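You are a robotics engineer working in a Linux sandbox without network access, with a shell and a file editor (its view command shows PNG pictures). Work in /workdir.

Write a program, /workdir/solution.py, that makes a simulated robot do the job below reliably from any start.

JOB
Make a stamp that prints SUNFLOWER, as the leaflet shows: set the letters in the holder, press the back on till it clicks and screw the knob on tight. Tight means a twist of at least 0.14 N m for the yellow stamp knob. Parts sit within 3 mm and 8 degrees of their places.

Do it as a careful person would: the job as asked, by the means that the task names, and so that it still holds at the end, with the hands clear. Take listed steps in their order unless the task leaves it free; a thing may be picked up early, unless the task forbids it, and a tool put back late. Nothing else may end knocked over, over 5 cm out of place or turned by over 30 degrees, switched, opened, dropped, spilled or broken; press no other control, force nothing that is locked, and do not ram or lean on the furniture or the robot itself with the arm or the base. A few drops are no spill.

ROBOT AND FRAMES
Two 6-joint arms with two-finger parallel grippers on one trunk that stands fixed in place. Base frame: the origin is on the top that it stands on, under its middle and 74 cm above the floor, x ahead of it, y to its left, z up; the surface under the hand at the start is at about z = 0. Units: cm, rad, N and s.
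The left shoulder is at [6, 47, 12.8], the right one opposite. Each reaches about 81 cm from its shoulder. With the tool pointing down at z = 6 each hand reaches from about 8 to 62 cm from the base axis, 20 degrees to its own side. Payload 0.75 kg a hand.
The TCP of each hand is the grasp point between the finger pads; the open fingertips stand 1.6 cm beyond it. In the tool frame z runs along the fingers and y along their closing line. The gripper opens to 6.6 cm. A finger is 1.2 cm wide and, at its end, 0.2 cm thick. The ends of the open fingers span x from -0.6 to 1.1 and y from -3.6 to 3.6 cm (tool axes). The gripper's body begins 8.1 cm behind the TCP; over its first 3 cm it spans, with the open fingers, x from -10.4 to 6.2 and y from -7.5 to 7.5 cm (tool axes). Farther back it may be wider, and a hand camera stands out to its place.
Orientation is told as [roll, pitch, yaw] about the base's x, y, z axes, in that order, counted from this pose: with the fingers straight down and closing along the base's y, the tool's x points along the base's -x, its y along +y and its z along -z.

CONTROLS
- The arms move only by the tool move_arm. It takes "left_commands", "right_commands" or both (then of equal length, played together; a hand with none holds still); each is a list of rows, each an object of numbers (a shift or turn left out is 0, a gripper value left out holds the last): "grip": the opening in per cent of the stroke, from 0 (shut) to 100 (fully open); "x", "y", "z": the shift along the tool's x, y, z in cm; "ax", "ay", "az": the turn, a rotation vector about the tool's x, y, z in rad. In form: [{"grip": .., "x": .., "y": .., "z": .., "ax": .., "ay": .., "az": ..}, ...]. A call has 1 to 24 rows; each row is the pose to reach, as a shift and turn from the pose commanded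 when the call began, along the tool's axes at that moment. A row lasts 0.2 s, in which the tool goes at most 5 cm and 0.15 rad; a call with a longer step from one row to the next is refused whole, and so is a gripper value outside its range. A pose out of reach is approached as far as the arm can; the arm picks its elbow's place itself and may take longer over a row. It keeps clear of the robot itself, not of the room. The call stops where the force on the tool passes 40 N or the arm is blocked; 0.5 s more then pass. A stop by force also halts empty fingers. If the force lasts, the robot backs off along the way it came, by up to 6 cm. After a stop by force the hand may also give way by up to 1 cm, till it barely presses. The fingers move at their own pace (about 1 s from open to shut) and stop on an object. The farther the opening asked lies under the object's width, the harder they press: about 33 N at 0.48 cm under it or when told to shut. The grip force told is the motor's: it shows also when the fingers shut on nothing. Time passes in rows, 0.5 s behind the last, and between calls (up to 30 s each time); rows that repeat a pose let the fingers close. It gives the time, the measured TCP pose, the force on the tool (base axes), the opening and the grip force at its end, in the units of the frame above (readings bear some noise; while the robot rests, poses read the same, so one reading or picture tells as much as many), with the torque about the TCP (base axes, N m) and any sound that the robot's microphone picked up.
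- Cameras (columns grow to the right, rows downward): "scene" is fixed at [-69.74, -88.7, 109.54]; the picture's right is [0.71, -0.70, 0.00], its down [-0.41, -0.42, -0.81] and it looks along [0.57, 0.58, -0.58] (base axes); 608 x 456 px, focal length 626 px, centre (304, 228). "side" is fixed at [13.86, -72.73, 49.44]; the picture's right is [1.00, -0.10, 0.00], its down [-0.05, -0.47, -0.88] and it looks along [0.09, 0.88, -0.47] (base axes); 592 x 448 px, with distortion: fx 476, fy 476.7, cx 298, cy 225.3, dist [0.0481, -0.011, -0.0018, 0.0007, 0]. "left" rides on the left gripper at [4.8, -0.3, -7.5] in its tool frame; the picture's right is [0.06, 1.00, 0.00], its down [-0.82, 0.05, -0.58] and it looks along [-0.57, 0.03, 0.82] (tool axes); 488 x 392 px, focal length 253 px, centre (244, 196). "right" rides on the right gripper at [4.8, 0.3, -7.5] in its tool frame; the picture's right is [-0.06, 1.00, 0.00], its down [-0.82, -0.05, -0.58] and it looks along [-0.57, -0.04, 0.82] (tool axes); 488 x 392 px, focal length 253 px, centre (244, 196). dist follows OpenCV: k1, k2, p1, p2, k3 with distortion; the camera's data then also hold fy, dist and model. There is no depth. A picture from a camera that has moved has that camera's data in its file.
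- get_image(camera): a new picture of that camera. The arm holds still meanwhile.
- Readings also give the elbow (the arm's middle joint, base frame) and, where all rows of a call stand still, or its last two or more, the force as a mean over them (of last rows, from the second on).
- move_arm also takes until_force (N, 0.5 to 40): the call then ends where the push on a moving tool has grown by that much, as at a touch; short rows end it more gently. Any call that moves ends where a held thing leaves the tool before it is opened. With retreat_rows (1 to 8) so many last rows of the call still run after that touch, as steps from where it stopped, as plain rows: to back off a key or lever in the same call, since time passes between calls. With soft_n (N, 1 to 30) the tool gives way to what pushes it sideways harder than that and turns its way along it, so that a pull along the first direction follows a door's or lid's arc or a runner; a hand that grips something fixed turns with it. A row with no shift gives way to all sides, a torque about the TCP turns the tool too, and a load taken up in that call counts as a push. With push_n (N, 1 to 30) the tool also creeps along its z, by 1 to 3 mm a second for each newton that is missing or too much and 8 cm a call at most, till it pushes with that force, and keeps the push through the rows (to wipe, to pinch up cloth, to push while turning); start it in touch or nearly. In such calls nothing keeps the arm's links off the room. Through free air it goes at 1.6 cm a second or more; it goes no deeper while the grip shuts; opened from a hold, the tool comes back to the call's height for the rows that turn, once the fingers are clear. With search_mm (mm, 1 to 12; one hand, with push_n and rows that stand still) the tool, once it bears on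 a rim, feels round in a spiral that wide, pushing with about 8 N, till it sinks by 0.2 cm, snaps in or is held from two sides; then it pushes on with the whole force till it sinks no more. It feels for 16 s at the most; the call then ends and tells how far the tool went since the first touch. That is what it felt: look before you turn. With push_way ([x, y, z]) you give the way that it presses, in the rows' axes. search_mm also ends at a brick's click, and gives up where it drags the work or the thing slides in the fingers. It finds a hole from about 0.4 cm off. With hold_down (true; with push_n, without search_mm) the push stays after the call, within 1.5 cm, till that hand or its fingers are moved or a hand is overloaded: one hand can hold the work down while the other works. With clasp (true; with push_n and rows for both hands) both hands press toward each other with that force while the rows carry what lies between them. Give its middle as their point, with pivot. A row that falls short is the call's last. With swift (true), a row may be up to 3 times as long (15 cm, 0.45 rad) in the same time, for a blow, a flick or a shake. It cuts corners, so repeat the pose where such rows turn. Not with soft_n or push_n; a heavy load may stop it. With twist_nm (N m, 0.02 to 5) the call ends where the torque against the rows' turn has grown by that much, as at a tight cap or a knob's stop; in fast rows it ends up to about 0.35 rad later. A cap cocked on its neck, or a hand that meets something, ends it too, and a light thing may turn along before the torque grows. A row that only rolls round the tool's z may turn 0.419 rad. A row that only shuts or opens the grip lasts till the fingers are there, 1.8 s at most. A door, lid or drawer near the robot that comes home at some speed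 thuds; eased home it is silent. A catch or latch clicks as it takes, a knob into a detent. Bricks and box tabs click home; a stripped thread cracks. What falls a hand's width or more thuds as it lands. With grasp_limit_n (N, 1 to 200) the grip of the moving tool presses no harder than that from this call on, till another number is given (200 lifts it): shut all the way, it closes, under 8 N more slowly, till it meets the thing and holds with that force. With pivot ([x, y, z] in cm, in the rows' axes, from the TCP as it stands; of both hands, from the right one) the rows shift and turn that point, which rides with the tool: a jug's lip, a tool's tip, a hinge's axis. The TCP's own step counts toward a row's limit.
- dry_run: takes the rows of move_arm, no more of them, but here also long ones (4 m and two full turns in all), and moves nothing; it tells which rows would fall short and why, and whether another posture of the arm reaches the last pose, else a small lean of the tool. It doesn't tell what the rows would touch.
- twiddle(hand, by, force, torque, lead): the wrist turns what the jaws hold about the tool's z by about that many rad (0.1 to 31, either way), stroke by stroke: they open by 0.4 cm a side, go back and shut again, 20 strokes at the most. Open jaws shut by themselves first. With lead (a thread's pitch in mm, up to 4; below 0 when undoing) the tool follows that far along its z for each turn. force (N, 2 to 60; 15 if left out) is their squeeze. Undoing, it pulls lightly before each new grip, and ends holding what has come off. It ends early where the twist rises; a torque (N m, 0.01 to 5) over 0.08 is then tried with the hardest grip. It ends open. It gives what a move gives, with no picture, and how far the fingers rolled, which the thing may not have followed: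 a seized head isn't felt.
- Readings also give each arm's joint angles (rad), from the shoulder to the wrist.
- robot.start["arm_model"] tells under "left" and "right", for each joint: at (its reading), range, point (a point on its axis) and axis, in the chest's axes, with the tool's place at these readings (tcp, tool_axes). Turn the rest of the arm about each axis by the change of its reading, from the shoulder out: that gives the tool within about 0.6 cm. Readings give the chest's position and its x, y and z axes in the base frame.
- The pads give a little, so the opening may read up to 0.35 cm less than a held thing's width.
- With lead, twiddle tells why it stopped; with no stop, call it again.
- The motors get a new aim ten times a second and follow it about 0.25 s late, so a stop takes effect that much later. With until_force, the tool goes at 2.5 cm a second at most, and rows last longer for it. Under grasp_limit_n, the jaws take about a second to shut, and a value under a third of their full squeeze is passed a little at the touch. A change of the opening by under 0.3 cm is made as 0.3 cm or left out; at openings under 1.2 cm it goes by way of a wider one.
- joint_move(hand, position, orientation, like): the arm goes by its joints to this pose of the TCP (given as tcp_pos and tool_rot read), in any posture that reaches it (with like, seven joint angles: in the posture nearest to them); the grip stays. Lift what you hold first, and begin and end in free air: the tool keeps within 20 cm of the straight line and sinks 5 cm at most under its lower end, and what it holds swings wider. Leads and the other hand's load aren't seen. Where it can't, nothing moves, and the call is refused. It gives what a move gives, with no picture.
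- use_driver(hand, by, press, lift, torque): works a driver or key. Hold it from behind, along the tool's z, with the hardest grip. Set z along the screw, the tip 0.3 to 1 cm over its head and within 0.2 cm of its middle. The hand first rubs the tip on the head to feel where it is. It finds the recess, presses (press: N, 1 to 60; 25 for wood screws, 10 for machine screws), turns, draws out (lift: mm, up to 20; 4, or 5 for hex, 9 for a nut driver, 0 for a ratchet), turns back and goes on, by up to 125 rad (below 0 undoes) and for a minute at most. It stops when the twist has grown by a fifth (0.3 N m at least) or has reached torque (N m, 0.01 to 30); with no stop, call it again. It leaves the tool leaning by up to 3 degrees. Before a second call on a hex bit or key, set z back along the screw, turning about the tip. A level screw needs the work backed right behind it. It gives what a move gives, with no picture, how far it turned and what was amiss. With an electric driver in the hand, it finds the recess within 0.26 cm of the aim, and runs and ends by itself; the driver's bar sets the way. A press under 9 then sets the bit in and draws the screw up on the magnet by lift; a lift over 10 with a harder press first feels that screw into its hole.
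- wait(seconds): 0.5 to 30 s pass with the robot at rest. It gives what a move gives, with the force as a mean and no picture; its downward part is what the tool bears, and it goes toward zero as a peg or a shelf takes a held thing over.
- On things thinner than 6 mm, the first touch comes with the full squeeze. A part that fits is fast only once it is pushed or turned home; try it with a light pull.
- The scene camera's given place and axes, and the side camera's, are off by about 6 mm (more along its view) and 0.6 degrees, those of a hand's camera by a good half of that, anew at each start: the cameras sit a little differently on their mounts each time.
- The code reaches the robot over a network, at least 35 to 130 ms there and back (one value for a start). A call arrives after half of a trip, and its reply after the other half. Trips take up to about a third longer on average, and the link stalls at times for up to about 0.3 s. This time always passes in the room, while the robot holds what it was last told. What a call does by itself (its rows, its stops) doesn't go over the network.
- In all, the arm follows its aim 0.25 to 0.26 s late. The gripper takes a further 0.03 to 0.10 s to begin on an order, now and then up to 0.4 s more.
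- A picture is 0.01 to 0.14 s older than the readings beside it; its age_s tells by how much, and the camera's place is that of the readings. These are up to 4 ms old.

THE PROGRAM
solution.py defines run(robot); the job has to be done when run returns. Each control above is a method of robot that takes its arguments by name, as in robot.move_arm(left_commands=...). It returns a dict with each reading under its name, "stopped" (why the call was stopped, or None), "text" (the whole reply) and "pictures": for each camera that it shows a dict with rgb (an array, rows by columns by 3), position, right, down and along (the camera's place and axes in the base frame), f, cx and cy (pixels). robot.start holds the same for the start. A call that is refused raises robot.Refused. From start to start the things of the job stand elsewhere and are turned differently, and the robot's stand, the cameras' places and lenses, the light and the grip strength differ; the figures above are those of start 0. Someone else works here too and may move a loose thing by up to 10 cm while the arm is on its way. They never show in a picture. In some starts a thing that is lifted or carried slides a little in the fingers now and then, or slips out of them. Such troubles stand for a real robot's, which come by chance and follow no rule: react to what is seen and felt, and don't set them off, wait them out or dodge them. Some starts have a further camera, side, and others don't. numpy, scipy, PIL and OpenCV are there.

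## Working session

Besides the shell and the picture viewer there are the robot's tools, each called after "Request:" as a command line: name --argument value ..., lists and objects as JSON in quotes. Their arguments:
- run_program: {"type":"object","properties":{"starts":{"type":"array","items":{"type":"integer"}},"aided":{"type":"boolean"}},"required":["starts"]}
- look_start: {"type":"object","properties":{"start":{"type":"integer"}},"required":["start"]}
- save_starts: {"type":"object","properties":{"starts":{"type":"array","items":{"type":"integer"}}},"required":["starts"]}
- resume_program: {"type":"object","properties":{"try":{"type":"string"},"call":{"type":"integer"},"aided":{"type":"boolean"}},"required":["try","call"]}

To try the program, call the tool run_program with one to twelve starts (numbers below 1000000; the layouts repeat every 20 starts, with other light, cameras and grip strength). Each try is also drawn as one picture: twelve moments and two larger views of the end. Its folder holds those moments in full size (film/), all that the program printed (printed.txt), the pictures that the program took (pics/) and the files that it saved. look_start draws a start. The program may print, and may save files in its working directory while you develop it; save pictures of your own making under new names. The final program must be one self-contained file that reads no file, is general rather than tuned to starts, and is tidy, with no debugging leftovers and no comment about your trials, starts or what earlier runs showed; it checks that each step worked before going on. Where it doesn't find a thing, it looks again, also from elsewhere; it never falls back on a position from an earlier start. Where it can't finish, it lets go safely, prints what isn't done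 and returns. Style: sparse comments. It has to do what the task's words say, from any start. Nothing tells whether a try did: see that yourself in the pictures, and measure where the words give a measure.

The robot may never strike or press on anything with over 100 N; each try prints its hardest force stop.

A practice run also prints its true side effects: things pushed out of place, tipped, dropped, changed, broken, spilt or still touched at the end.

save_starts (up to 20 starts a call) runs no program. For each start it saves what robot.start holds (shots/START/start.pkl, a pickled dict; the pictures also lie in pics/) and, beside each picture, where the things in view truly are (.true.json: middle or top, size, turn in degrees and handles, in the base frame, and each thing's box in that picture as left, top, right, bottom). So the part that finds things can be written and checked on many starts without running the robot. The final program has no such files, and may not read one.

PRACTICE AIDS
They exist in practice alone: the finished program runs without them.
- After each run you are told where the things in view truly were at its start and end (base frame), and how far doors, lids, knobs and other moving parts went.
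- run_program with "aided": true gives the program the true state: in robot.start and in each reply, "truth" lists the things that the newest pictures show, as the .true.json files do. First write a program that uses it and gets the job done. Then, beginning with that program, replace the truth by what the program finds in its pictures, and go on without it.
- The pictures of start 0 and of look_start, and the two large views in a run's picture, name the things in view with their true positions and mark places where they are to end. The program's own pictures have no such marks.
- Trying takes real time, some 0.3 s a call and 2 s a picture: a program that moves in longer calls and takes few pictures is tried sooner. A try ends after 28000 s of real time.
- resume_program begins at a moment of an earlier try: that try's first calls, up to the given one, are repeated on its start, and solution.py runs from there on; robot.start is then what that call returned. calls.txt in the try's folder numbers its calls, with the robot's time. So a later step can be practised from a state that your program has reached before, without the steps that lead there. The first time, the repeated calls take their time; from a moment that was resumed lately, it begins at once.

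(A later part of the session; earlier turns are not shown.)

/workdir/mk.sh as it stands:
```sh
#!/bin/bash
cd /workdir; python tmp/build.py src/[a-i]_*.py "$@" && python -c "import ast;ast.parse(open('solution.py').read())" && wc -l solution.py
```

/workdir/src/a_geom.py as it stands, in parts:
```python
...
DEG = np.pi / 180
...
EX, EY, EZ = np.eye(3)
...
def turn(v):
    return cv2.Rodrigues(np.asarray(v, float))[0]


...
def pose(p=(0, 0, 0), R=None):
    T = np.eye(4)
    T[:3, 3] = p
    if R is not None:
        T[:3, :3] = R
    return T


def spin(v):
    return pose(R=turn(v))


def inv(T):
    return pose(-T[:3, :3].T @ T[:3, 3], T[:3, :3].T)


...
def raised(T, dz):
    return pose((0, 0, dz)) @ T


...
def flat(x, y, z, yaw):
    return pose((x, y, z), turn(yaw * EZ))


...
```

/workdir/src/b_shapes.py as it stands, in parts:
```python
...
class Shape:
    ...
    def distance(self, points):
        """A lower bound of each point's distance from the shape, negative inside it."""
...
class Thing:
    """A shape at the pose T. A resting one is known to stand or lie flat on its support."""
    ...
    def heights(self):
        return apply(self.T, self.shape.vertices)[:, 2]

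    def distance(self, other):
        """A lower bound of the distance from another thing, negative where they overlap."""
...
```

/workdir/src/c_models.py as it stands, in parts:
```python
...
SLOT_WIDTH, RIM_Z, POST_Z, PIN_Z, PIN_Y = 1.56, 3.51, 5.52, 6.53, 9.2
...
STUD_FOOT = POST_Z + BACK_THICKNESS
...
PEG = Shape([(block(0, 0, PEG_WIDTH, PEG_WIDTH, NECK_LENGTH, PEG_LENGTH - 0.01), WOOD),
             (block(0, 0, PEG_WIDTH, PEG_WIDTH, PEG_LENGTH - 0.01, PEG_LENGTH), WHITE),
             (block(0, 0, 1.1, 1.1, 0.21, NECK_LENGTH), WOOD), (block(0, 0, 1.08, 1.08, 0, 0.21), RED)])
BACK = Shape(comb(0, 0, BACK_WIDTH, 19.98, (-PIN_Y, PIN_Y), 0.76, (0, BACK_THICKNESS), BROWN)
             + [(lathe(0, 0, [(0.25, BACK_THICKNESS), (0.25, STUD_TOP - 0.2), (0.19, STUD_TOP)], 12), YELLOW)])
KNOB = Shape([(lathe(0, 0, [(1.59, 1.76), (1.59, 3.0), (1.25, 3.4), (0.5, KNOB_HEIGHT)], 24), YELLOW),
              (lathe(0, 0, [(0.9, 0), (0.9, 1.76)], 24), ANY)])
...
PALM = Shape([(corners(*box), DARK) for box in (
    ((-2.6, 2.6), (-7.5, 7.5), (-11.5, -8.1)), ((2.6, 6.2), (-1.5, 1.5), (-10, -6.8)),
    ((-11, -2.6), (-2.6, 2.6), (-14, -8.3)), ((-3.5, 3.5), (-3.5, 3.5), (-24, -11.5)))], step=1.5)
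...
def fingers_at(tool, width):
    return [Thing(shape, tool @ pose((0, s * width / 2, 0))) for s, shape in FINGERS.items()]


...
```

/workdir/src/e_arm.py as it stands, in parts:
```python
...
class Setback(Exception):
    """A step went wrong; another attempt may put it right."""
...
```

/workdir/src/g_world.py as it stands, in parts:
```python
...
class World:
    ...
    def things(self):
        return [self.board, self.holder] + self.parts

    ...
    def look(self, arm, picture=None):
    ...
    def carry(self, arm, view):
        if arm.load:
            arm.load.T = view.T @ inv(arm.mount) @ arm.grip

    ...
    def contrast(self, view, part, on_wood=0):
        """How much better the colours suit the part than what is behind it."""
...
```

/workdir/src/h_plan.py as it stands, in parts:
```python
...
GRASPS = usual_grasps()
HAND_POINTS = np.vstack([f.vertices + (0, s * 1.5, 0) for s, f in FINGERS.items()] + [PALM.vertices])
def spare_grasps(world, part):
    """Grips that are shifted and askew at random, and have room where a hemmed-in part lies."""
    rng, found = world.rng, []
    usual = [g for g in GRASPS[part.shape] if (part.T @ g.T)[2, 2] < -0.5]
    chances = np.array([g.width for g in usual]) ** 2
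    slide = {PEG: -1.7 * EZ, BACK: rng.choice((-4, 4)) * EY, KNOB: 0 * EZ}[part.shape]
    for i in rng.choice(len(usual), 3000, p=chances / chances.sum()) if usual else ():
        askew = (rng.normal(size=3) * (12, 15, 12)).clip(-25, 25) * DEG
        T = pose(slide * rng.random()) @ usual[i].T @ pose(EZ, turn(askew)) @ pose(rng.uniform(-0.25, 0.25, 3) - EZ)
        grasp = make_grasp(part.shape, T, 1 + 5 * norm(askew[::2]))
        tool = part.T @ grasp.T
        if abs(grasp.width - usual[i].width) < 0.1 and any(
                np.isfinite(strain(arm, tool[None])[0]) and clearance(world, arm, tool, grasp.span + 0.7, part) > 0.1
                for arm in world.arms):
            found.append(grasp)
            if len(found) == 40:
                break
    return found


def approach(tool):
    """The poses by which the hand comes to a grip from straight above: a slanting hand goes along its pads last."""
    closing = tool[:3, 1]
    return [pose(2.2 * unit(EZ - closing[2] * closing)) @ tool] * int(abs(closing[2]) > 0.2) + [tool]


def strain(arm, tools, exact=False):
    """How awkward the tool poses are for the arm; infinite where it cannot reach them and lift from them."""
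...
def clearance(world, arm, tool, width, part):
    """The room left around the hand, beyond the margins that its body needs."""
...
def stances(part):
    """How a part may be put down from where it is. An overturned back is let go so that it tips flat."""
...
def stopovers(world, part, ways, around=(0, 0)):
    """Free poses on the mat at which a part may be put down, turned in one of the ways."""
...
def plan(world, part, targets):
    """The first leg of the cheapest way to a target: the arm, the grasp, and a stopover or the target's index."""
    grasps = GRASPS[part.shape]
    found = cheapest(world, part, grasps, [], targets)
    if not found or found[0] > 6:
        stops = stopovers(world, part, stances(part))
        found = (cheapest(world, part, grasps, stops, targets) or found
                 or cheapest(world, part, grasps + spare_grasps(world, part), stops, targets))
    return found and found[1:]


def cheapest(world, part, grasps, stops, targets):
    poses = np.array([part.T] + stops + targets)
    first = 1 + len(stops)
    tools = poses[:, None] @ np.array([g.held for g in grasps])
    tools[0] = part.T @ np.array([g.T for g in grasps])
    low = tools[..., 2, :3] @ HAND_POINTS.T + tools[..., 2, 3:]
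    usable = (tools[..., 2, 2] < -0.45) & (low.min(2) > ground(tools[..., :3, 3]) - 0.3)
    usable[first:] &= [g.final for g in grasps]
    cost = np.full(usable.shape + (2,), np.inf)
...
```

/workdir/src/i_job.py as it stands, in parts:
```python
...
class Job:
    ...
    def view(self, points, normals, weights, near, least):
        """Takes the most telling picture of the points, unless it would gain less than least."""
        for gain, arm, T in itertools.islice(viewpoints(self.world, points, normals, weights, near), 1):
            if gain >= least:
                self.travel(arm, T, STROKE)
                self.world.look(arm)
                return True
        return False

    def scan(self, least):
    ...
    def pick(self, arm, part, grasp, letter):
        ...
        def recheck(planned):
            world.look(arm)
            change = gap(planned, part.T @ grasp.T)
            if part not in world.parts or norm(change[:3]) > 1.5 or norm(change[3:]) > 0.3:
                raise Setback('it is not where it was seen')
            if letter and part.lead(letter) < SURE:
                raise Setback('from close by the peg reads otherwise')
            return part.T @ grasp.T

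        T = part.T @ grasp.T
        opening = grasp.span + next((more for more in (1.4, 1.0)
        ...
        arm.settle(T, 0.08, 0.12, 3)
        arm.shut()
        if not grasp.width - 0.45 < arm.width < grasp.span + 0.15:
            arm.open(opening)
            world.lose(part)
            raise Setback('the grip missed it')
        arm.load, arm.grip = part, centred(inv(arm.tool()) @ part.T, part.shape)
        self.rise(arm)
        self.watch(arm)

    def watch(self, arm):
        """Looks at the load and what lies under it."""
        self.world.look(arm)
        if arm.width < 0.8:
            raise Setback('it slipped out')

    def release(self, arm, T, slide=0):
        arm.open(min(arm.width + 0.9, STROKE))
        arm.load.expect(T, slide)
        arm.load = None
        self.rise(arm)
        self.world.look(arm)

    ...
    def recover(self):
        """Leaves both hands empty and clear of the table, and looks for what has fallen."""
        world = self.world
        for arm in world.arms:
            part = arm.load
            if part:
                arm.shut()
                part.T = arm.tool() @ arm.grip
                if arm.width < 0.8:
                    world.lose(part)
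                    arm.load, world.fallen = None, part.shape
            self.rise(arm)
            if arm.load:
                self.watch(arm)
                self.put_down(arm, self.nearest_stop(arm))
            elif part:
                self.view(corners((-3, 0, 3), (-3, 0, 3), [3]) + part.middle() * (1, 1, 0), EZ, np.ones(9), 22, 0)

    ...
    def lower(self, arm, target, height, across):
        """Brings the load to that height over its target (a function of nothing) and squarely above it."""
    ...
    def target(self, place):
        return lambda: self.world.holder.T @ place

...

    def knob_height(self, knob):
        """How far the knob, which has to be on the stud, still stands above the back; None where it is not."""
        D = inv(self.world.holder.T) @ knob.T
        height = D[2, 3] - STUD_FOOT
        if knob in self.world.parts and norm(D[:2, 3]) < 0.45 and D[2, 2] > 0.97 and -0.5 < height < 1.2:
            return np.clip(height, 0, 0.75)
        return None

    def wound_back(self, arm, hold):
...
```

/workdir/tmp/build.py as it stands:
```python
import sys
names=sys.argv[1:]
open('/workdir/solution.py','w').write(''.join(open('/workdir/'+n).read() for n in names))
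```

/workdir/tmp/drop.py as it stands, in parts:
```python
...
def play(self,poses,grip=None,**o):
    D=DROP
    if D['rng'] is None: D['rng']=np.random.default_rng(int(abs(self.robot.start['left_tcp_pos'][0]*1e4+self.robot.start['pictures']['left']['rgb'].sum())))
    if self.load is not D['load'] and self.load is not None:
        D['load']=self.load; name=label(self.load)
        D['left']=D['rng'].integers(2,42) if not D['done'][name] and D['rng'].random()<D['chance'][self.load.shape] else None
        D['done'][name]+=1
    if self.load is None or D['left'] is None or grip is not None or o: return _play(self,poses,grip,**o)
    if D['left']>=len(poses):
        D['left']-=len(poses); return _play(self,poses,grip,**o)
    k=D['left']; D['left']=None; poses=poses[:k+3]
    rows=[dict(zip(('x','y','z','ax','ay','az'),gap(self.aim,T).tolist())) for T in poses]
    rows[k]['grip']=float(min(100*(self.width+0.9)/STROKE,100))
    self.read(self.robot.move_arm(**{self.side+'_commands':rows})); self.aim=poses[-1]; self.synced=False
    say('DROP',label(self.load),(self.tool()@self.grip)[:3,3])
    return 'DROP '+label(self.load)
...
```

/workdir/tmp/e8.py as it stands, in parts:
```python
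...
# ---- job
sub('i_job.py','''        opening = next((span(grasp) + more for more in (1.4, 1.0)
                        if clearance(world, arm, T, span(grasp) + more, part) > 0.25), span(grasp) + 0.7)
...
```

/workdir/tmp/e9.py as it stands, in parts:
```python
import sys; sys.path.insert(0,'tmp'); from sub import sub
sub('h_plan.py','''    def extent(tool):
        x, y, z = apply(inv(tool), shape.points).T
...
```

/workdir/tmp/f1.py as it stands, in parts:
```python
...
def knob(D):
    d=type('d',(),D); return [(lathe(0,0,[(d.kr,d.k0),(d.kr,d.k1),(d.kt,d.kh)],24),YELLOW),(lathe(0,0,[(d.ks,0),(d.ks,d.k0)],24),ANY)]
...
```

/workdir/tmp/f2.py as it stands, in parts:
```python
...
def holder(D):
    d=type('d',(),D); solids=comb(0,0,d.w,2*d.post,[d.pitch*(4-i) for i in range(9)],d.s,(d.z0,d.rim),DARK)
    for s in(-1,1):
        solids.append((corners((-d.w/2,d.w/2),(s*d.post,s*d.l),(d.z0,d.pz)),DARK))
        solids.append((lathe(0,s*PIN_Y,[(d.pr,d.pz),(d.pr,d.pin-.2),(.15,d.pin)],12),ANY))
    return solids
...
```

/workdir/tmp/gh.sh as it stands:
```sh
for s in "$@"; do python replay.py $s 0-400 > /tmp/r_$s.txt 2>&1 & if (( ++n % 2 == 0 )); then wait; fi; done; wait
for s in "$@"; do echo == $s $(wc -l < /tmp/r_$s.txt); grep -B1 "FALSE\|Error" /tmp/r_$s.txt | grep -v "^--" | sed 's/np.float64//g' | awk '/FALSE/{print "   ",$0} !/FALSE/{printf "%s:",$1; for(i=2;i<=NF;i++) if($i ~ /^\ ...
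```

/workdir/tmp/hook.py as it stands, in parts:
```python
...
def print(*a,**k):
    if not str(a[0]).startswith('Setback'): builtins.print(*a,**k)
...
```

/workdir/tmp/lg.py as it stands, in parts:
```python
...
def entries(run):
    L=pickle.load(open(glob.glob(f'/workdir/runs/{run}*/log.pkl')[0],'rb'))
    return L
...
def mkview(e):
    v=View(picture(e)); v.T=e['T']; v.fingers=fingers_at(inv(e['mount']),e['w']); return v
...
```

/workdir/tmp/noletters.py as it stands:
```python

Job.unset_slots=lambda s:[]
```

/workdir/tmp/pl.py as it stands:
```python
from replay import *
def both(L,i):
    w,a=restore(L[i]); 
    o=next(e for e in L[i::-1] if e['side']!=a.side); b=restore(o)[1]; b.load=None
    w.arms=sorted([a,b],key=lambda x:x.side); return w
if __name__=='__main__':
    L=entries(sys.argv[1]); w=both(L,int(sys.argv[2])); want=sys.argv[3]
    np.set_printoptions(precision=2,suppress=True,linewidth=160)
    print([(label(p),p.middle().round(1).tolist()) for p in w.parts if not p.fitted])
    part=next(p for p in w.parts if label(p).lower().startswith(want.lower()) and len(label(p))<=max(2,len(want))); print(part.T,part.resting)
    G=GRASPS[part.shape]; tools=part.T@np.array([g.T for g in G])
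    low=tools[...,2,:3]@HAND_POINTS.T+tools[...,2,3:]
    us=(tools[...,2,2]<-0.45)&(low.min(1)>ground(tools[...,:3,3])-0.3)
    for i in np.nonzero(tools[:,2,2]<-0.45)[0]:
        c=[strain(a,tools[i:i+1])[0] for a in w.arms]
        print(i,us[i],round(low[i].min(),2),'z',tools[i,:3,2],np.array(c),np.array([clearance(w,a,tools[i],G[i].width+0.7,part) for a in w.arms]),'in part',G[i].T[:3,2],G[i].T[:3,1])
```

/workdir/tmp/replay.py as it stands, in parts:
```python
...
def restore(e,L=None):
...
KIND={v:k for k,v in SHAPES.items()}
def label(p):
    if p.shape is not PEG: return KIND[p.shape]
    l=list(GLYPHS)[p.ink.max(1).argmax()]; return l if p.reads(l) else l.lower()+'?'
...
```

View /workdir/tmp/a.png

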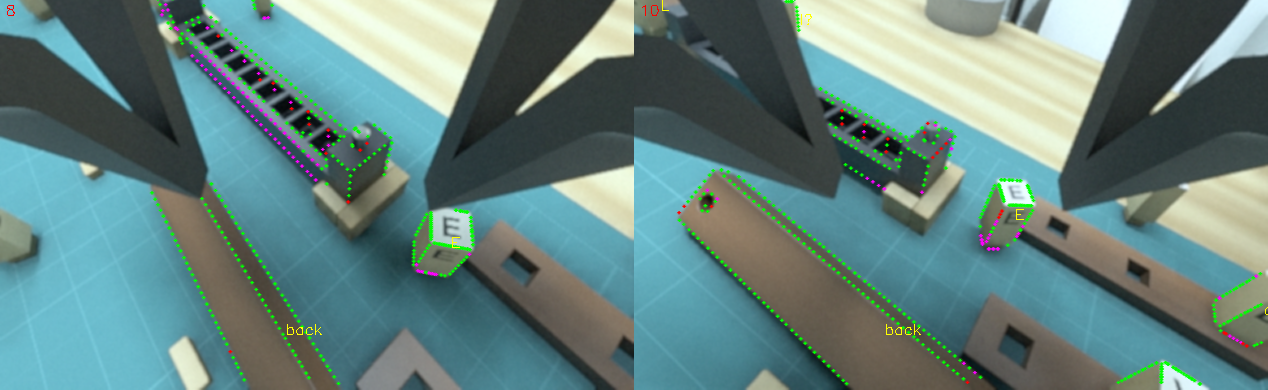

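```bash
cd /workdir/tmp; cat > pl3.py <<'EOF'
from pl import *
np.set_printoptions(precision=2,suppress=True,linewidth=200)
L=entries(sys.argv[1]); w=both(L,int(sys.argv[2])); want=sys.argv[3]
part=next(p for p in w.parts if label(p).lower().startswith(want.lower()) and len(label(p))<=max(2,len(want)))
G=GRASPS[part.shape]; out=[]
for i,g in enumerate(G):
    T=part.T@g.T
    if T[2,2]>-.45: continue
    c=[strain(a,T[None])[0] for a in w.arms]
    if not np.isfinite(min(c)): continue
    f=[x for U in approach(T) for x in fingers_at(U,g.span+.7)]; pa=[Thing(PALM,U) for U in approach(T)]
    O=[t for t in w.things() if t is not part]; nm=lambda t:label(t) if t.shape is PEG else KIND[t.shape]
    df=min((round(x.distance(t),2),nm(t)) for x in f for t in O); dp=min((round(x.distance(t)-.6,2),nm(t)) for x in pa for t in O)
    out.append((min(df[0],dp[0]),f'{i} z{T[:3,2]} p{T[:3,3]} {np.array(c)} span{g.span:.2f} w{g.width:.2f} low{[round(float(x.heights().min()),2) for x in f[-2:]]} {df} {dp}'.replace('np.float64','')))
for _,s in sorted(out,reverse=True)[:int(sys.argv[4])]: print(s)
EOF
python pl3.py 026_start61 9 back 10
```

```text
112 z[ 0.47 -0.03 -0.88] p[-0.59 15.18  3.53] [4.19  inf] span1.79 w1.22 low[2.7, 1.44] ((-0.13), 'board') ((2.09), 'holder')
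106 z[ 0.47 -0.03 -0.88] p[-0.63 14.58  3.53] [1.87  inf] span1.79 w1.22 low[1.45, 2.7] ((-0.14), 'board') ((1.92), 'holder')
104 z[ 0.43 -0.28 -0.86] p[-0.59 15.    3.57] [3.41  inf] span1.84 w1.22 low[1.33, 2.61] ((-0.15), 'board') ((1.23), 'A')
109 z[ 0.43  0.48 -0.77] p[-0.94  8.34  3.47] [5.12 2.06] span1.84 w1.22 low[2.49, 1.21] ((-0.22), 'holder') ((1.2), 'holder')
113 z[ 0.47 -0.03 -0.88] p[-0.95  9.19  3.52] [4.56  inf] span1.79 w1.22 low[2.68, 1.43] ((-0.36), 'holder') ((1.72), 'holder')
111 z[ 0.46  0.23 -0.85] p[-0.96  8.76  3.55] [4.89  inf] span1.84 w1.22 low[2.6, 1.32] ((-0.36), 'holder') ((1.93), 'holder')
107 z[ 0.47 -0.03 -0.88] p[-0.98  8.59  3.52] [1.87  inf] span1.79 w1.22 low[1.43, 2.68] ((-0.36), 'holder') ((1.72), 'holder')
105 z[ 0.43 -0.28 -0.86] p[-0.95  9.01  3.55] [2.27  inf] span1.84 w1.22 low[1.32, 2.6] ((-0.36), 'holder') ((1.26), 'E')
94 z[ 0.79 -0.05 -0.61] p[-0.99 14.6   3.17] [5.26  inf] span1.20 w1.20 low[1.29, 2.96] ((-0.89), 'E') ((-0.2), 'board')
93 z[ 0.75 -0.3  -0.59] p[-1.34  9.03  3.18] [5.17  inf] span1.20 w1.20 low[1.2, 2.87] ((-0.89), 'holder') ((-0.45), 'E')
```

```bash
cd /workdir/tmp; cat > pl4.py <<'EOF'
from pl import *
import time
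np.set_printoptions(precision=2,suppress=True,linewidth=200)
L=entries(sys.argv[1]); w=both(L,int(sys.argv[2])); want=sys.argv[3]
part=next(p for p in w.parts if label(p).lower().startswith(want.lower()) and len(label(p))<=max(2,len(want)))
t=time.time(); S=spare_grasps(w,part); print(len(S),time.time()-t)
stops=stopovers(w,part,stances(part)); print(len(stops),Counter(round(T[2,2],2) for T in stops))
for g in S[:8]:
    T=part.T@g.T; tools=np.array(stops)@g.held
    low=(tools[...,2,:3]@HAND_POINTS.T+tools[...,2,3:]).min(1); ok=(tools[:,2,2]<-.45); ok2=ok&(low>.6)
    c=np.array([strain(a,tools) for a in w.arms]); ok3=ok2&np.isfinite(c).any(0)
    print(T[:3,2],T[:3,3],round(g.span,2),[round(strain(a,T[None])[0],1) for a in w.arms],ok.sum(),ok2.sum(),ok3.sum(),np.array([clearance(w,w.arms[c[:,i].argmin()],tools[i],g.width+.7,part) for i in np.nonzero(ok3)[0][:8]]))
EOF
python pl4.py 026_start61 9 back
```

```text
40 3.58669376373291
30 Counter({np.float64(0.71): 17, np.float64(1.0): 13})
[ 0.34  0.53 -0.77] [-0.78  7.35  3.55] 2.27 [np.float64(2.4), np.float64(1.5)] 17 17 4 [-1.74  0.13 -0.3   0.4 ]
[ 0.35 -0.06 -0.93] [-0.56 13.45  3.71] 2.92 [np.float64(1.1), np.float64(inf)] 17 17 9 [ 0.25 -0.47  0.45  0.45  0.45  0.    0.45  0.44]
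[ 0.16 -0.41 -0.9 ] [-0.91  7.64  3.78] 2.28 [np.float64(0.8), np.float64(inf)] 17 17 5 [-0.98  0.38  0.38  0.38  0.42]
[ 0.26 -0.2  -0.94] [-0.89  6.85  3.63] 2.64 [np.float64(1.3), np.float64(inf)] 17 17 9 [-0.88 -0.41 -0.9   0.62  0.62  0.62  0.62  0.57]
[ 0.39 -0.02 -0.92] [-0.71 13.08  3.71] 1.95 [np.float64(1.3), np.float64(inf)] 17 17 5 [0.61 0.61 0.61 0.61 0.61]
[ 0.43 -0.04 -0.9 ] [-0.51 14.33  3.48] 2.28 [np.float64(1.4), np.float64(inf)] 17 17 5 [0.46 0.46 0.46 0.46 0.46]
[ 0.4  -0.01 -0.91] [-1.14  6.87  3.78] 2.07 [np.float64(1.6), np.float64(inf)] 17 17 9 [-0.67 -0.27 -1.17  0.63  0.63  0.08  0.63  0.42]
[ 0.25  0.32 -0.92] [-0.48  7.01  3.48] 2.62 [np.float64(0.8), np.float64(inf)] 17 17 6 [-0.55 -1.67 -1.68  0.23  0.23  0.23]
```

```bash
cd /workdir; cat > tmp/e14.py <<'EOF'
import sys; sys.path.insert(0,'tmp'); from sub import sub
sub('h_plan.py','''    if not found or found[0] > 6:
''','''    if not found and part.shape is BACK and part.T[2, 2] < 0.85:
        return righting(world, part)
    if not found or found[0] > 6:
''')
sub('h_plan.py','''def cheapest(''','''def righting(world, back):
    """A leg that lays an overturned back flat, lets it go so that it tips flat, or else turns it part of the way."""
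    grasps = [grasp._replace(final=True) for grasp in GRASPS[BACK] + spare_grasps(world, back)]
    for roll in (0, 45, 90, 120):
        stops = stopovers(world, back, [spin(s * roll * DEG * EY) for s in (-1, 1)])
        if found := cheapest(world, back, grasps, [], stops):
            return found[1], found[2], stops[found[4]], None
    return None


def cheapest(''')
sub('h_plan.py','''    slide = {PEG: -1.7 * EZ, BACK: rng.choice((-4, 4)) * EY, KNOB: 0 * EZ}[part.shape]
''','''    slides = {PEG: (0 * EZ, -1.7 * EZ), BACK: (-3 * EY, 3 * EY), KNOB: (0 * EZ, 0 * EZ)}[part.shape]
''')
sub('h_plan.py','''        T = pose(slide * rng.random()) @ usual[i].T @ pose(EZ, turn(askew)) @ pose(rng.uniform(-0.25, 0.25, 3) - EZ)
''','''        T = (pose(slides[0] + rng.random() * (slides[1] - slides[0])) @ usual[i].T @ pose(EZ, turn(askew))
             @ pose(rng.uniform(-0.25, 0.25, 3) - EZ))
''')
sub('i_job.py','''                    arm.load, world.fallen = None, part.shape
''','''                    arm.load, world.fallen = None, part.shape
                elif self.knob_height(part, 2) is not None:
                    self.release(arm, part.T, 0.5)
''')
sub('i_job.py','''    def knob_height(self, knob):
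        """How far the knob, which has to be on the stud, still stands above the back; None where it is not."""
        D = inv(self.world.holder.T) @ knob.T
        height = D[2, 3] - STUD_FOOT
        if knob in self.world.parts and norm(D[:2, 3]) < 0.45 and D[2, 2] > 0.97 and -0.5 < height < 1.2:
            return np.clip(height, 0, 0.75)
        return None
''','''    def knob_height(self, part, most=1.2):
        """How far a knob on the stud still stands above the back; None for anything else."""
        D = inv(self.world.holder.T) @ part.T
        height = D[2, 3] - STUD_FOOT
        on_stud = norm(D[:2, 3]) < 0.45 and D[2, 2] > 0.97 and -0.5 < height < most
        return np.clip(height, 0, 0.75) if on_stud and part.shape is KNOB and part in self.world.parts else None
''')
sub('i_job.py','''                raise Setback('from close by the peg reads otherwise')
''','''                raise Setback('from close by the peg reads otherwise')
            if self.knob_height(part) is not None:
                raise Setback('it is on the stud already')
''')
sub('i_job.py','''        self.watch(arm)
        if clearance(self.world, arm, raised(target(), 0.4)''','''        view = self.watch(arm)
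        if self.world.contrast(view, self.world.holder) < -0.3:
            raise Setback('the holder is not in its place')
        if clearance(self.world, arm, raised(target(), 0.4)''')
sub('i_job.py','''        self.world.look(arm)
        if arm.width < 0.8:
            raise Setback('it slipped out')
''','''        view = self.world.look(arm)
        if arm.width < 0.8:
            raise Setback('it slipped out')
        return view
''')
EOF
python tmp/e14.py; cd tmp; cat > hc.py <<'EOF'
from replay import *
for r in sys.argv[1:]:
    L=entries(r); c=[]
    for e in L:
        w,a=restore(e); v=mkview(e); w.carry(a,v); c.append(w.contrast(v,w.holder))
    print(r,np.sort(c)[:6].round(2),np.argsort(c)[:6])
EOF
python hc.py 024_start21 024_start22 024_start26 024_start28 & python hc.py 024_start29 024_start30 024_start35 026_start60; wait; python - <<'EOF'
import sys; sys.argv=['x']
from pl import *
import time
L=entries('026_start61'); w=both(L,9); part=next(p for p in w.parts if p.shape is BACK)
for k in range(3):
    t=time.time(); leg=plan(w,part,[w.holder.T@flat(0,0,POST_Z,y) for y in(0,np.pi)]); print(leg and (leg[0].side,(part.T@leg[1].T)[:3,2].round(2),leg[2][:3,2].round(2),(leg[2]@leg[1].held)[:3,2].round(2),round(leg[1].span,2)),time.time()-t)
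EOF
```

```text
024_start21 [0. 0. 0. 0. 0. 0.] [ 0  1  2  6 13 14]
024_start22 [0. 0. 0. 0. 0. 0.] [ 3  2  6  4 12 14]
024_start26 [-0. -0.  0.  0.  0.  0.] [80 81  0  1  4  5]
024_start28 [0. 0. 0. 0. 0. 0.] [ 1 11 10 14 12  9]
024_start29 [0. 0. 0. 0. 0. 0.] [ 0  1  2  3  4 12]
024_start30 [-0.02  0.    0.    0.    0.    0.  ] [68  3  5  2 25 31]
024_start35 [0. 0. 0. 0. 0. 0.] [ 1  2  3  4  5 15]
026_start60 [-1. -1. -1. -1. -1. -1.] [313 307 294  45  50  59]
('left', array([ 0.36, -0.08, -0.93]), array([ 0.71, -0.01,  0.71]), array([ 0.73,  0.03, -0.69]), np.float64(1.96)) 17.75330901145935
('right', array([ 0.36,  0.38, -0.85]), array([-0.46,  0.54,  0.71]), array([-0.15,  0.76, -0.63]), np.float64(2.11)) 17.803561449050903
('left', array([ 0.33,  0.09, -0.94]), array([ 0.7 , -0.12,  0.71]), array([ 0.7 , -0.22, -0.68]), np.float64(2.03)) 17.01352620124817
```

```bash
cd /workdir; sed -i "s/if not D\['done'\]\[name\] and D\['rng'\].random()<D\['chance'\]\[self.load.shape\]/if D['done'][name]<(1 if self.load.shape is PEG else 2) and D['rng'].random()<D['chance'][self.load.shape]*.6**D['done'][name]/" tmp/drop.py; echo "CUT[0]=900" >> tmp/noletters.py; ./mk.sh tmp/hook.py tmp/drop.py tmp/noletters.py
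```

```text
2181 solution.py
```

Request:
run_program --starts '[60,61,75,76,77,81,84,93]' --aided true

```text
start 60: the program ran to its end; ended at 357 s after 205 calls; force stops 0; side effects: none; picture: runs/027_start60/film.png
truly, at the start (base frame, cm): letter o peg middle [45.2, 13.8, 3.1], turned 159.0 degrees; letter f peg middle [33.3, 33.3, 3.1], turned -78.0 degrees; letter s peg middle [39.5, -11.0, 3.1], turned -136.0 degrees; letter w peg middle [31.9, -9.4, 3.1], turned 165.0 degrees; letter e peg middle [17.5, 8.4, 2.2], turned -113.0 degrees; letter r peg middle [29.5, 27.0, 3.1], turned 16.0 degrees; letter n peg middle [19.6, 19.5, 2.2], turned -80.0 degrees; letter l peg middle [25.0, -0.5, 3.1], turned -165.0 degrees; letter u peg middle [17.3, -19.6, 2.2], turned 101.0 degrees; stamp back middle [44.5, -2.8, 2.0], turned -91.0 degrees; yellow stamp knob middle [34.3, 6.8, 2.7], turned -151.0 degrees; letter y peg middle [33.5, -18.5, 3.3], turned -90.0 degrees; letter a peg middle [33.5, 24.5, 3.3], turned -90.0 degrees; letter holder middle [29.0, 3.0, 4.1], turned -90.0 degrees; letter d peg middle [26.5, 29.0, 3.3], turned -90.0 degrees; stamp board middle [36.5, 3.0, 1.4], turned -90.0 degrees
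truly, at the end (base frame, cm): letter o peg middle [45.2, 13.8, 3.1], turned 159.0 degrees; letter f peg middle [33.3, 33.3, 3.1], turned -78.0 degrees; letter s peg middle [39.5, -11.0, 3.1], turned -136.0 degrees; letter w peg middle [31.9, -9.4, 3.1], turned 165.0 degrees; letter e peg middle [17.5, 8.4, 2.2], turned -113.0 degrees; letter r peg middle [29.5, 27.0, 3.1], turned 16.0 degrees; letter n peg middle [19.6, 19.5, 2.2], turned -80.0 degrees; letter l peg middle [25.0, -0.5, 3.1], turned -165.0 degrees; letter u peg middle [17.3, -19.6, 2.2], turned 101.0 degrees; stamp back middle [29.0, 3.0, 6.6], turned 90.0 degrees; yellow stamp knob middle [29.0, 3.0, 8.5], turned -34.0 degrees; letter d peg middle [26.5, 29.0, 3.3], turned -90.0 degrees; letter a peg middle [33.5, 24.5, 3.3], turned -90.0 degrees; letter y peg middle [33.5, -18.5, 3.3], turned -90.0 degrees
t356 real530 cpu57 looks43 ['43:DROP back', '87:DROP back', '176:DROP knob']

start 61: the program ran to its end; ended at 367 s after 202 calls; force stops 0; side effects: none; picture: runs/027_start61/film.png
truly, at the start (base frame, cm): letter o peg middle [43.8, 3.4, 3.1], turned -107.0 degrees; letter f peg middle [38.4, 35.7, 3.1], turned 5.0 degrees; letter s peg middle [44.9, -16.6, 3.1], turned 125.0 degrees; letter w peg middle [37.5, -19.5, 3.1], turned 110.0 degrees; letter e peg middle [29.0, 17.1, 3.1], turned 127.0 degrees; letter r peg middle [21.6, 24.3, 3.1], turned 16.0 degrees; letter n peg middle [23.7, -21.1, 3.1], turned 0.0 degrees; letter l peg middle [28.9, -12.5, 3.1], turned 105.0 degrees; letter u peg middle [22.5, -5.7, 3.1], turned 59.0 degrees; stamp back middle [39.8, 14.8, 2.7], turned 87.0 degrees; yellow stamp knob middle [42.6, -10.1, 2.7], turned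 -76.0 degrees; letter y peg middle [33.5, -18.5, 3.3], turned -90.0 degrees; letter holder middle [29.0, 3.0, 4.1], turned -90.0 degrees; letter a peg middle [33.5, 24.5, 3.3], turned -90.0 degrees; stamp board middle [36.5, 3.0, 1.4], turned -90.0 degrees; letter d peg middle [26.5, 29.0, 3.3], turned -90.0 degrees
truly, at the end (base frame, cm): letter o peg middle [43.8, 3.4, 3.1], turned -107.0 degrees; letter f peg middle [38.4, 35.7, 3.1], turned 5.0 degrees; letter s peg middle [44.9, -16.6, 3.1], turned 125.0 degrees; letter w peg middle [37.5, -19.5, 3.1], turned 110.0 degrees; letter e peg middle [29.0, 17.1, 3.1], turned 127.0 degrees; letter r peg middle [21.6, 24.3, 3.1], turned 16.0 degrees; letter n peg middle [23.7, -21.1, 3.1], turned 0.0 degrees; letter l peg middle [28.9, -12.5, 3.1], turned 105.0 degrees; letter u peg middle [22.5, -5.7, 3.1], turned 59.0 degrees; stamp back middle [29.0, 3.0, 6.6], turned 90.0 degrees; yellow stamp knob middle [29.0, 3.0, 8.5], turned 135.0 degrees; letter d peg middle [26.5, 29.0, 3.3], turned -90.0 degrees; letter a peg middle [33.5, 24.5, 3.3], turned -90.0 degrees; letter y peg middle [33.5, -18.5, 3.3], turned -90.0 degrees
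t367 real577 cpu75 looks42 ['48:DROP back', '133:DROP knob', '177:DROP knob']

start 75: the program ran to its end; ended at 523 s after 138 calls; force stops 0; side effects: stamp holder tipped; picture: runs/027_start75/film.png
truly, at the start (base frame, cm): letter o peg middle [35.1, 14.5, 3.1], turned 70.0 degrees; letter f peg middle [32.4, 23.6, 3.1], turned -11.0 degrees; letter s peg middle [39.7, -19.2, 3.1], turned -28.0 degrees; letter w peg middle [30.5, -37.0, 3.1], turned 9.0 degrees; letter e peg middle [21.4, -14.3, 3.1], turned 88.0 degrees; letter r peg middle [12.1, 3.0, 2.2], turned -170.0 degrees; letter n peg middle [18.4, -7.5, 3.1], turned -128.0 degrees; letter l peg middle [12.6, -21.9, 2.2], turned 21.0 degrees; letter u peg middle [17.8, -1.9, 3.1], turned 22.0 degrees; stamp back middle [34.4, -6.1, 2.7], turned -88.0 degrees; yellow stamp knob middle [40.5, -5.9, 2.7], turned 24.0 degrees; letter y peg middle [28.5, -23.5, 3.3], turned -90.0 degrees; letter a peg middle [28.5, 19.5, 3.3], turned -90.0 degrees; letter holder middle [24.0, -2.0, 4.1], turned -90.0 degrees; stamp board middle [31.5, -2.0, 1.4], turned -90.0 degrees; letter d peg middle [21.5, 24.0, 3.3], turned -90.0 degrees
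truly, at the end (base frame, cm): letter o peg middle [35.1, 14.5, 3.1], turned 70.0 degrees; letter f peg middle [32.4, 23.6, 3.1], turned -11.0 degrees; letter s peg middle [39.7, -19.2, 3.1], turned -28.0 degrees; letter w peg middle [30.5, -37.0, 3.1], turned 9.0 degrees; letter e peg middle [21.4, -14.3, 3.1], turned 88.0 degrees; letter r peg middle [12.1, 3.0, 2.2], turned -170.0 degrees; letter n peg middle [14.0, -8.4, 0.8], turned 0.0 degrees; letter l peg middle [12.6, -21.9, 2.2], turned 21.0 degrees; letter u peg middle [16.9, 0.5, 1.7], turned 21.0 degrees; stamp back middle [23.5, -0.7, 2.4], turned 148.0 degrees; yellow stamp knob middle [22.2, -2.8, 2.5], turned -35.0 degrees; letter y peg middle [28.5, -23.5, 3.3], turned -90.0 degrees; letter d peg middle [21.5, 24.0, 3.3], turned -90.0 degrees; letter a peg middle [28.5, 19.5, 3.3], turned -90.0 degrees
Not done: the knob is not tight; the steps after that were left out.
t523 real843 cpu316 looks44 ['40:DROP back', '71:DROP back', '141:DROP knob', '166:stopped in row 9 (right hand', '255:no way was found to grip and', '287:no way was found to grip and', '319:no way was found to grip and', '349:no way was found to grip and', '379:no way was found to grip and', '407:no way was found to grip and', '434:no way was found to grip and', '462:no way was found to grip and']

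start 76: the program ran to its end; ended at 342 s after 200 calls; force stops 0; side effects: none; picture: runs/027_start76/film.png
truly, at the start (base frame, cm): letter o peg middle [44.4, -0.5, 3.1], turned -107.0 degrees; letter f peg middle [34.8, 36.4, 3.1], turned -98.0 degrees; letter s peg middle [43.8, -18.5, 3.1], turned -2.0 degrees; letter w peg middle [36.9, -30.0, 3.1], turned 21.0 degrees; letter e peg middle [29.5, 27.5, 3.1], turned -115.0 degrees; letter r peg middle [24.2, 2.1, 3.1], turned -71.0 degrees; letter n peg middle [24.3, -7.4, 3.1], turned 168.0 degrees; letter l peg middle [26.6, -11.1, 3.1], turned -106.0 degrees; letter u peg middle [18.7, -20.7, 2.2], turned 19.0 degrees; stamp back middle [37.1, -3.4, 2.0], turned -72.0 degrees; yellow stamp knob middle [46.0, 4.5, 2.7], turned 49.0 degrees; letter y peg middle [33.5, -18.5, 3.3], turned -90.0 degrees; letter a peg middle [33.5, 24.5, 3.3], turned -90.0 degrees; letter holder middle [29.0, 3.0, 4.1], turned -90.0 degrees; letter d peg middle [26.5, 29.0, 3.3], turned -90.0 degrees; stamp board middle [36.5, 3.0, 1.4], turned -90.0 degrees
truly, at the end (base frame, cm): letter o peg middle [44.4, -0.5, 3.1], turned -107.0 degrees; letter f peg middle [34.8, 36.4, 3.1], turned -98.0 degrees; letter s peg middle [43.8, -18.5, 3.1], turned -2.0 degrees; letter w peg middle [36.9, -30.0, 3.1], turned 21.0 degrees; letter e peg middle [29.5, 27.5, 3.1], turned -115.0 degrees; letter r peg middle [24.2, 2.1, 3.1], turned -71.0 degrees; letter n peg middle [24.3, -7.4, 3.1], turned 168.0 degrees; letter l peg middle [26.6, -11.1, 3.1], turned -106.0 degrees; letter u peg middle [18.7, -20.7, 2.2], turned 19.0 degrees; stamp back middle [29.0, 3.0, 6.6], turned 90.0 degrees;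 yellow stamp knob middle [29.0, 3.0, 8.5], turned 137.0 degrees; letter d peg middle [26.5, 29.0, 3.3], turned -90.0 degrees; letter a peg middle [33.5, 24.5, 3.3], turned -90.0 degrees; letter y peg middle [33.5, -18.5, 3.3], turned -90.0 degrees
t342 real520 cpu47 looks43 ['43:DROP back', '132:DROP knob']

start 77: the program crashed; ended at 96 s after 42 calls; force stops 0; side effects: none; picture: runs/027_start77/film.png
truly, at the start (base frame, cm): letter o peg middle [44.0, 30.2, 3.1], turned 60.0 degrees; letter f peg middle [36.4, 35.9, 3.1], turned -16.0 degrees; letter s peg middle [48.7, 17.1, 3.1], turned -81.0 degrees; letter w peg middle [36.6, -17.9, 3.1], turned -147.0 degrees; letter e peg middle [25.2, 15.7, 3.1], turned -164.0 degrees; letter r peg middle [22.6, 36.5, 3.1], turned -19.0 degrees; letter n peg middle [17.5, 10.6, 2.2], turned -83.0 degrees; letter l peg middle [27.5, 0.2, 2.4], turned -90.0 degrees; letter u peg middle [18.6, 6.7, 2.2], turned 49.0 degrees; stamp back middle [39.5, 17.0, 2.8], turned -90.0 degrees; yellow stamp knob middle [34.4, 7.8, 2.7], turned -76.0 degrees; letter a peg middle [33.5, 34.5, 3.3], turned -90.0 degrees; letter d peg middle [26.5, 39.0, 3.3], turned -90.0 degrees; letter holder middle [29.0, 13.0, 4.1], turned -90.0 degrees; stamp board middle [36.5, 13.0, 1.4], turned -90.0 degrees; letter y peg middle [33.5, -8.5, 3.3], turned -90.0 degrees
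truly, at the end (base frame, cm): letter o peg middle [44.0, 30.2, 3.1], turned 60.0 degrees; letter f peg middle [36.4, 35.9, 3.1], turned -16.0 degrees; letter s peg middle [48.7, 17.1, 3.1], turned -81.0 degrees; letter w peg middle [36.6, -17.9, 3.1], turned -147.0 degrees; letter e peg middle [25.2, 15.7, 3.1], turned -164.0 degrees; letter r peg middle [22.6, 36.5, 3.1], turned -18.0 degrees; letter n peg middle [17.5, 10.6, 2.2], turned -83.0 degrees; letter l peg middle [27.5, 0.2, 2.4], turned -90.0 degrees; letter u peg middle [18.6, 6.7, 2.2], turned 49.0 degrees; stamp back middle [42.6, 2.0, 2.0], turned -105.0 degrees; yellow stamp knob middle [34.4, 7.8, 2.7], turned -76.0 degrees; letter d peg middle [26.5, 39.0, 3.3], turned -90.0 degrees; letter a peg middle [33.5, 34.5, 3.3], turned -90.0 degrees; letter holder middle [29.0, 13.0, 4.1], turned -90.0 degrees; stamp board middle [36.5, 13.0, 1.4], turned -90.0 degrees
t96 real174 cpu46 looks14 ['44:DROP back', '47:there is no place to put it ']
Traceback (most recent call last):
  File "solution.py", line 2154, in run
    try: _run(Spy(robot))
         ~~~~^^^^^^^^^^^^
  File "solution.py", line 2074, in run
    job.make()
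    ~~~~~~~~^^
  File "solution.py", line 2055, in make
    self.recover()
    ~~~~~~~~~~~~^^
  File "solution.py", line 1826, in recover
    self.put_down(arm, self.nearest_stop(arm))
                       ~~~~~~~~~~~~~~~~~^^^^^
  File "solution.py", line 1835, in nearest_stop
    tools = stops @ inv(arm.grip)
            ~~~~~~^~~~~~~~~~~~~~~
ValueError: matmul: Input operand 1 has a mismatch in its core dimension 0, with gufunc signature (n?,k),(k,m?)->(n?,m?) (size 4 is different from 0)

start 81: the program ran to its end; ended at 414 s after 72 calls; force stops 0; side effects: none; picture: runs/027_start81/film.png
truly, at the start (base frame, cm): letter o peg middle [43.8, 3.4, 3.1], turned -107.0 degrees; letter f peg middle [38.4, 35.7, 3.1], turned 5.0 degrees; letter s peg middle [44.9, -16.6, 3.1], turned 125.0 degrees; letter w peg middle [37.5, -19.5, 3.1], turned 110.0 degrees; letter e peg middle [29.0, 17.1, 3.1], turned 127.0 degrees; letter r peg middle [21.6, 24.3, 3.1], turned 16.0 degrees; letter n peg middle [23.7, -21.1, 3.1], turned 0.0 degrees; letter l peg middle [28.9, -12.5, 3.1], turned 105.0 degrees; letter u peg middle [22.5, -5.7, 3.1], turned 59.0 degrees; stamp back middle [39.8, 14.8, 2.7], turned 87.0 degrees; yellow stamp knob middle [42.6, -10.1, 2.7], turned -76.0 degrees; letter holder middle [29.0, 3.0, 4.1], turned -90.0 degrees; stamp board middle [36.5, 3.0, 1.4], turned -90.0 degrees; letter y peg middle [33.5, -18.5, 3.3], turned -90.0 degrees; letter a peg middle [33.5, 24.5, 3.3], turned -90.0 degrees; letter d peg middle [26.5, 29.0, 3.3], turned -90.0 degrees
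truly, at the end (base frame, cm): letter o peg middle [43.8, 3.4, 3.1], turned -107.0 degrees; letter f peg middle [38.4, 35.7, 3.1], turned 5.0 degrees; letter s peg middle [44.9, -16.6, 3.1], turned 125.0 degrees; letter w peg middle [37.5, -19.5, 3.1], turned 110.0 degrees; letter e peg middle [29.0, 17.1, 3.1], turned 127.0 degrees; letter r peg middle [21.6, 24.3, 3.1], turned 16.0 degrees; letter n peg middle [23.7, -21.1, 3.1], turned 0.0 degrees; letter l peg middle [28.9, -12.5, 3.1], turned 105.0 degrees; letter u peg middle [22.5, -5.7, 3.1], turned 59.0 degrees; stamp back middle [35.5, 14.0, 2.0], turned 87.0 degrees; yellow stamp knob middle [42.6, -10.1, 2.7], turned -76.0 degrees; letter d peg middle [26.5, 29.0, 3.3], turned -90.0 degrees; letter a peg middle [33.5, 24.5, 3.3], turned -90.0 degrees; letter y peg middle [33.5, -18.5, 3.3], turned -90.0 degrees
Not done: the back is not on; the steps after that were left out.
t414 real700 cpu324 looks25 ['34:DROP back', '64:DROP back', '120:it is not where it was seen', '151:no way was found to grip and', '184:no way was found to grip and', '215:no way was found to grip and', '247:no way was found to grip and', '279:no way was found to grip and', '311:no way was found to grip and', '345:no way was found to grip and', '376:no way was found to grip and', '406:no way was found to grip and']

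start 84: the program ran to its end; ended at 676 s after 334 calls; force stops 0; side effects: none; picture: runs/027_start84/film.png
truly, at the start (base frame, cm): letter o peg middle [47.9, -4.7, 3.1], turned 72.0 degrees; letter f peg middle [37.8, 28.3, 3.1], turned 77.0 degrees; letter s peg middle [32.9, 3.0, 3.1], turned -69.0 degrees; letter w peg middle [33.1, -29.4, 3.1], turned 66.0 degrees; letter e peg middle [19.1, 4.0, 2.2], turned 23.0 degrees; letter r peg middle [23.3, 8.5, 3.1], turned 110.0 degrees; letter n peg middle [21.2, -0.4, 3.1], turned -89.0 degrees; letter l peg middle [18.8, -7.5, 2.2], turned 66.0 degrees; letter u peg middle [17.7, -14.1, 2.2], turned -154.0 degrees; stamp back middle [41.7, -1.4, 2.3], turned -82.0 degrees; yellow stamp knob middle [34.4, 7.9, 2.7], turned 180.0 degrees; letter y peg middle [33.5, -18.5, 3.3], turned -90.0 degrees; letter holder middle [29.0, 3.0, 4.1], turned -90.0 degrees; letter a peg middle [33.5, 24.5, 3.3], turned -90.0 degrees; stamp board middle [36.5, 3.0, 1.4], turned -90.0 degrees; letter d peg middle [26.5, 29.0, 3.3], turned -90.0 degrees
truly, at the end (base frame, cm): letter o peg middle [47.9, -4.7, 3.1], turned 72.0 degrees; letter f peg middle [37.8, 28.3, 3.1], turned 77.0 degrees; letter s peg middle [33.9, 0.6, 1.7], turned -66.0 degrees; letter w peg middle [33.1, -29.4, 3.1], turned 66.0 degrees; letter e peg middle [19.1, 4.0, 2.2], turned 23.0 degrees; letter r peg middle [23.3, 8.5, 3.1], turned 110.0 degrees; letter n peg middle [21.2, -0.4, 3.1], turned -89.0 degrees; letter l peg middle [18.8, -7.5, 2.2], turned 66.0 degrees; letter u peg middle [17.7, -14.1, 2.2], turned -154.0 degrees; stamp back middle [29.0, 3.0, 6.6], turned -90.0 degrees; yellow stamp knob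 middle [29.0, 3.0, 8.5], turned -35.0 degrees; letter d peg middle [26.5, 29.0, 3.3], turned -90.0 degrees; letter a peg middle [33.5, 24.5, 3.3], turned -90.0 degrees; letter y peg middle [33.5, -18.5, 3.3], turned -90.0 degrees
t676 real879 cpu94 looks87 ['43:DROP back', '65:DROP back', '132:DROP knob', '231:DROP knob', '253:it is not where it was seen']

start 93: the program ran to its end; ended at 345 s after 179 calls; force stops 0; side effects: none; picture: runs/027_start93/film.png
truly, at the start (base frame, cm): letter o peg middle [38.1, -2.6, 3.1], turned 26.0 degrees; letter f peg middle [30.3, 30.5, 3.1], turned -21.0 degrees; letter s peg middle [34.9, -22.1, 3.1], turned 33.0 degrees; letter w peg middle [30.6, -31.6, 3.1], turned 95.0 degrees; letter e peg middle [12.7, 17.1, 2.2], turned -58.0 degrees; letter r peg middle [20.0, 4.3, 3.1], turned 15.0 degrees; letter n peg middle [17.2, -19.8, 3.1], turned -15.0 degrees; letter l peg middle [13.3, 3.4, 2.2], turned 82.0 degrees; letter u peg middle [20.1, -5.2, 3.1], turned -137.0 degrees; stamp back middle [35.0, 14.3, 2.5], turned 95.0 degrees; yellow stamp knob middle [28.5, 0.7, 2.7], turned 178.0 degrees; letter y peg middle [28.5, -23.5, 3.3], turned -90.0 degrees; letter holder middle [24.0, -2.0, 4.1], turned -90.0 degrees; stamp board middle [31.5, -2.0, 1.4], turned -90.0 degrees; letter a peg middle [28.5, 19.5, 3.3], turned -90.0 degrees; stamp leaflet middle [58.6, -1.2, 13.3], turned -91.0 degrees
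truly, at the end (base frame, cm): letter o peg middle [38.1, -2.6, 3.1], turned 26.0 degrees; letter f peg middle [30.3, 30.5, 3.1], turned -21.0 degrees; letter s peg middle [34.9, -22.1, 3.1], turned 33.0 degrees; letter w peg middle [30.6, -31.6, 3.1], turned 95.0 degrees; letter e peg middle [12.7, 17.1, 2.2], turned -58.0 degrees; letter r peg middle [20.0, 4.3, 3.1], turned 15.0 degrees; letter n peg middle [17.2, -19.8, 3.1], turned -15.0 degrees; letter l peg middle [13.3, 3.4, 2.2], turned 82.0 degrees; letter u peg middle [20.1, -5.2, 3.1], turned -137.0 degrees; stamp back middle [24.0, -2.0, 6.6], turned 90.0 degrees; yellow stamp knob middle [24.0, -2.0, 8.5], turned 44.0 degrees; letter y peg middle [28.5, -23.5, 3.3], turned -90.0 degrees; letter d peg middle [21.5, 24.0, 3.3], turned -90.0 degrees; letter a peg middle [28.5, 19.5, 3.3], turned -90.0 degrees
t345 real540 cpu85 looks40 ['34:DROP back', '81:DROP back', '160:DROP knob']
```

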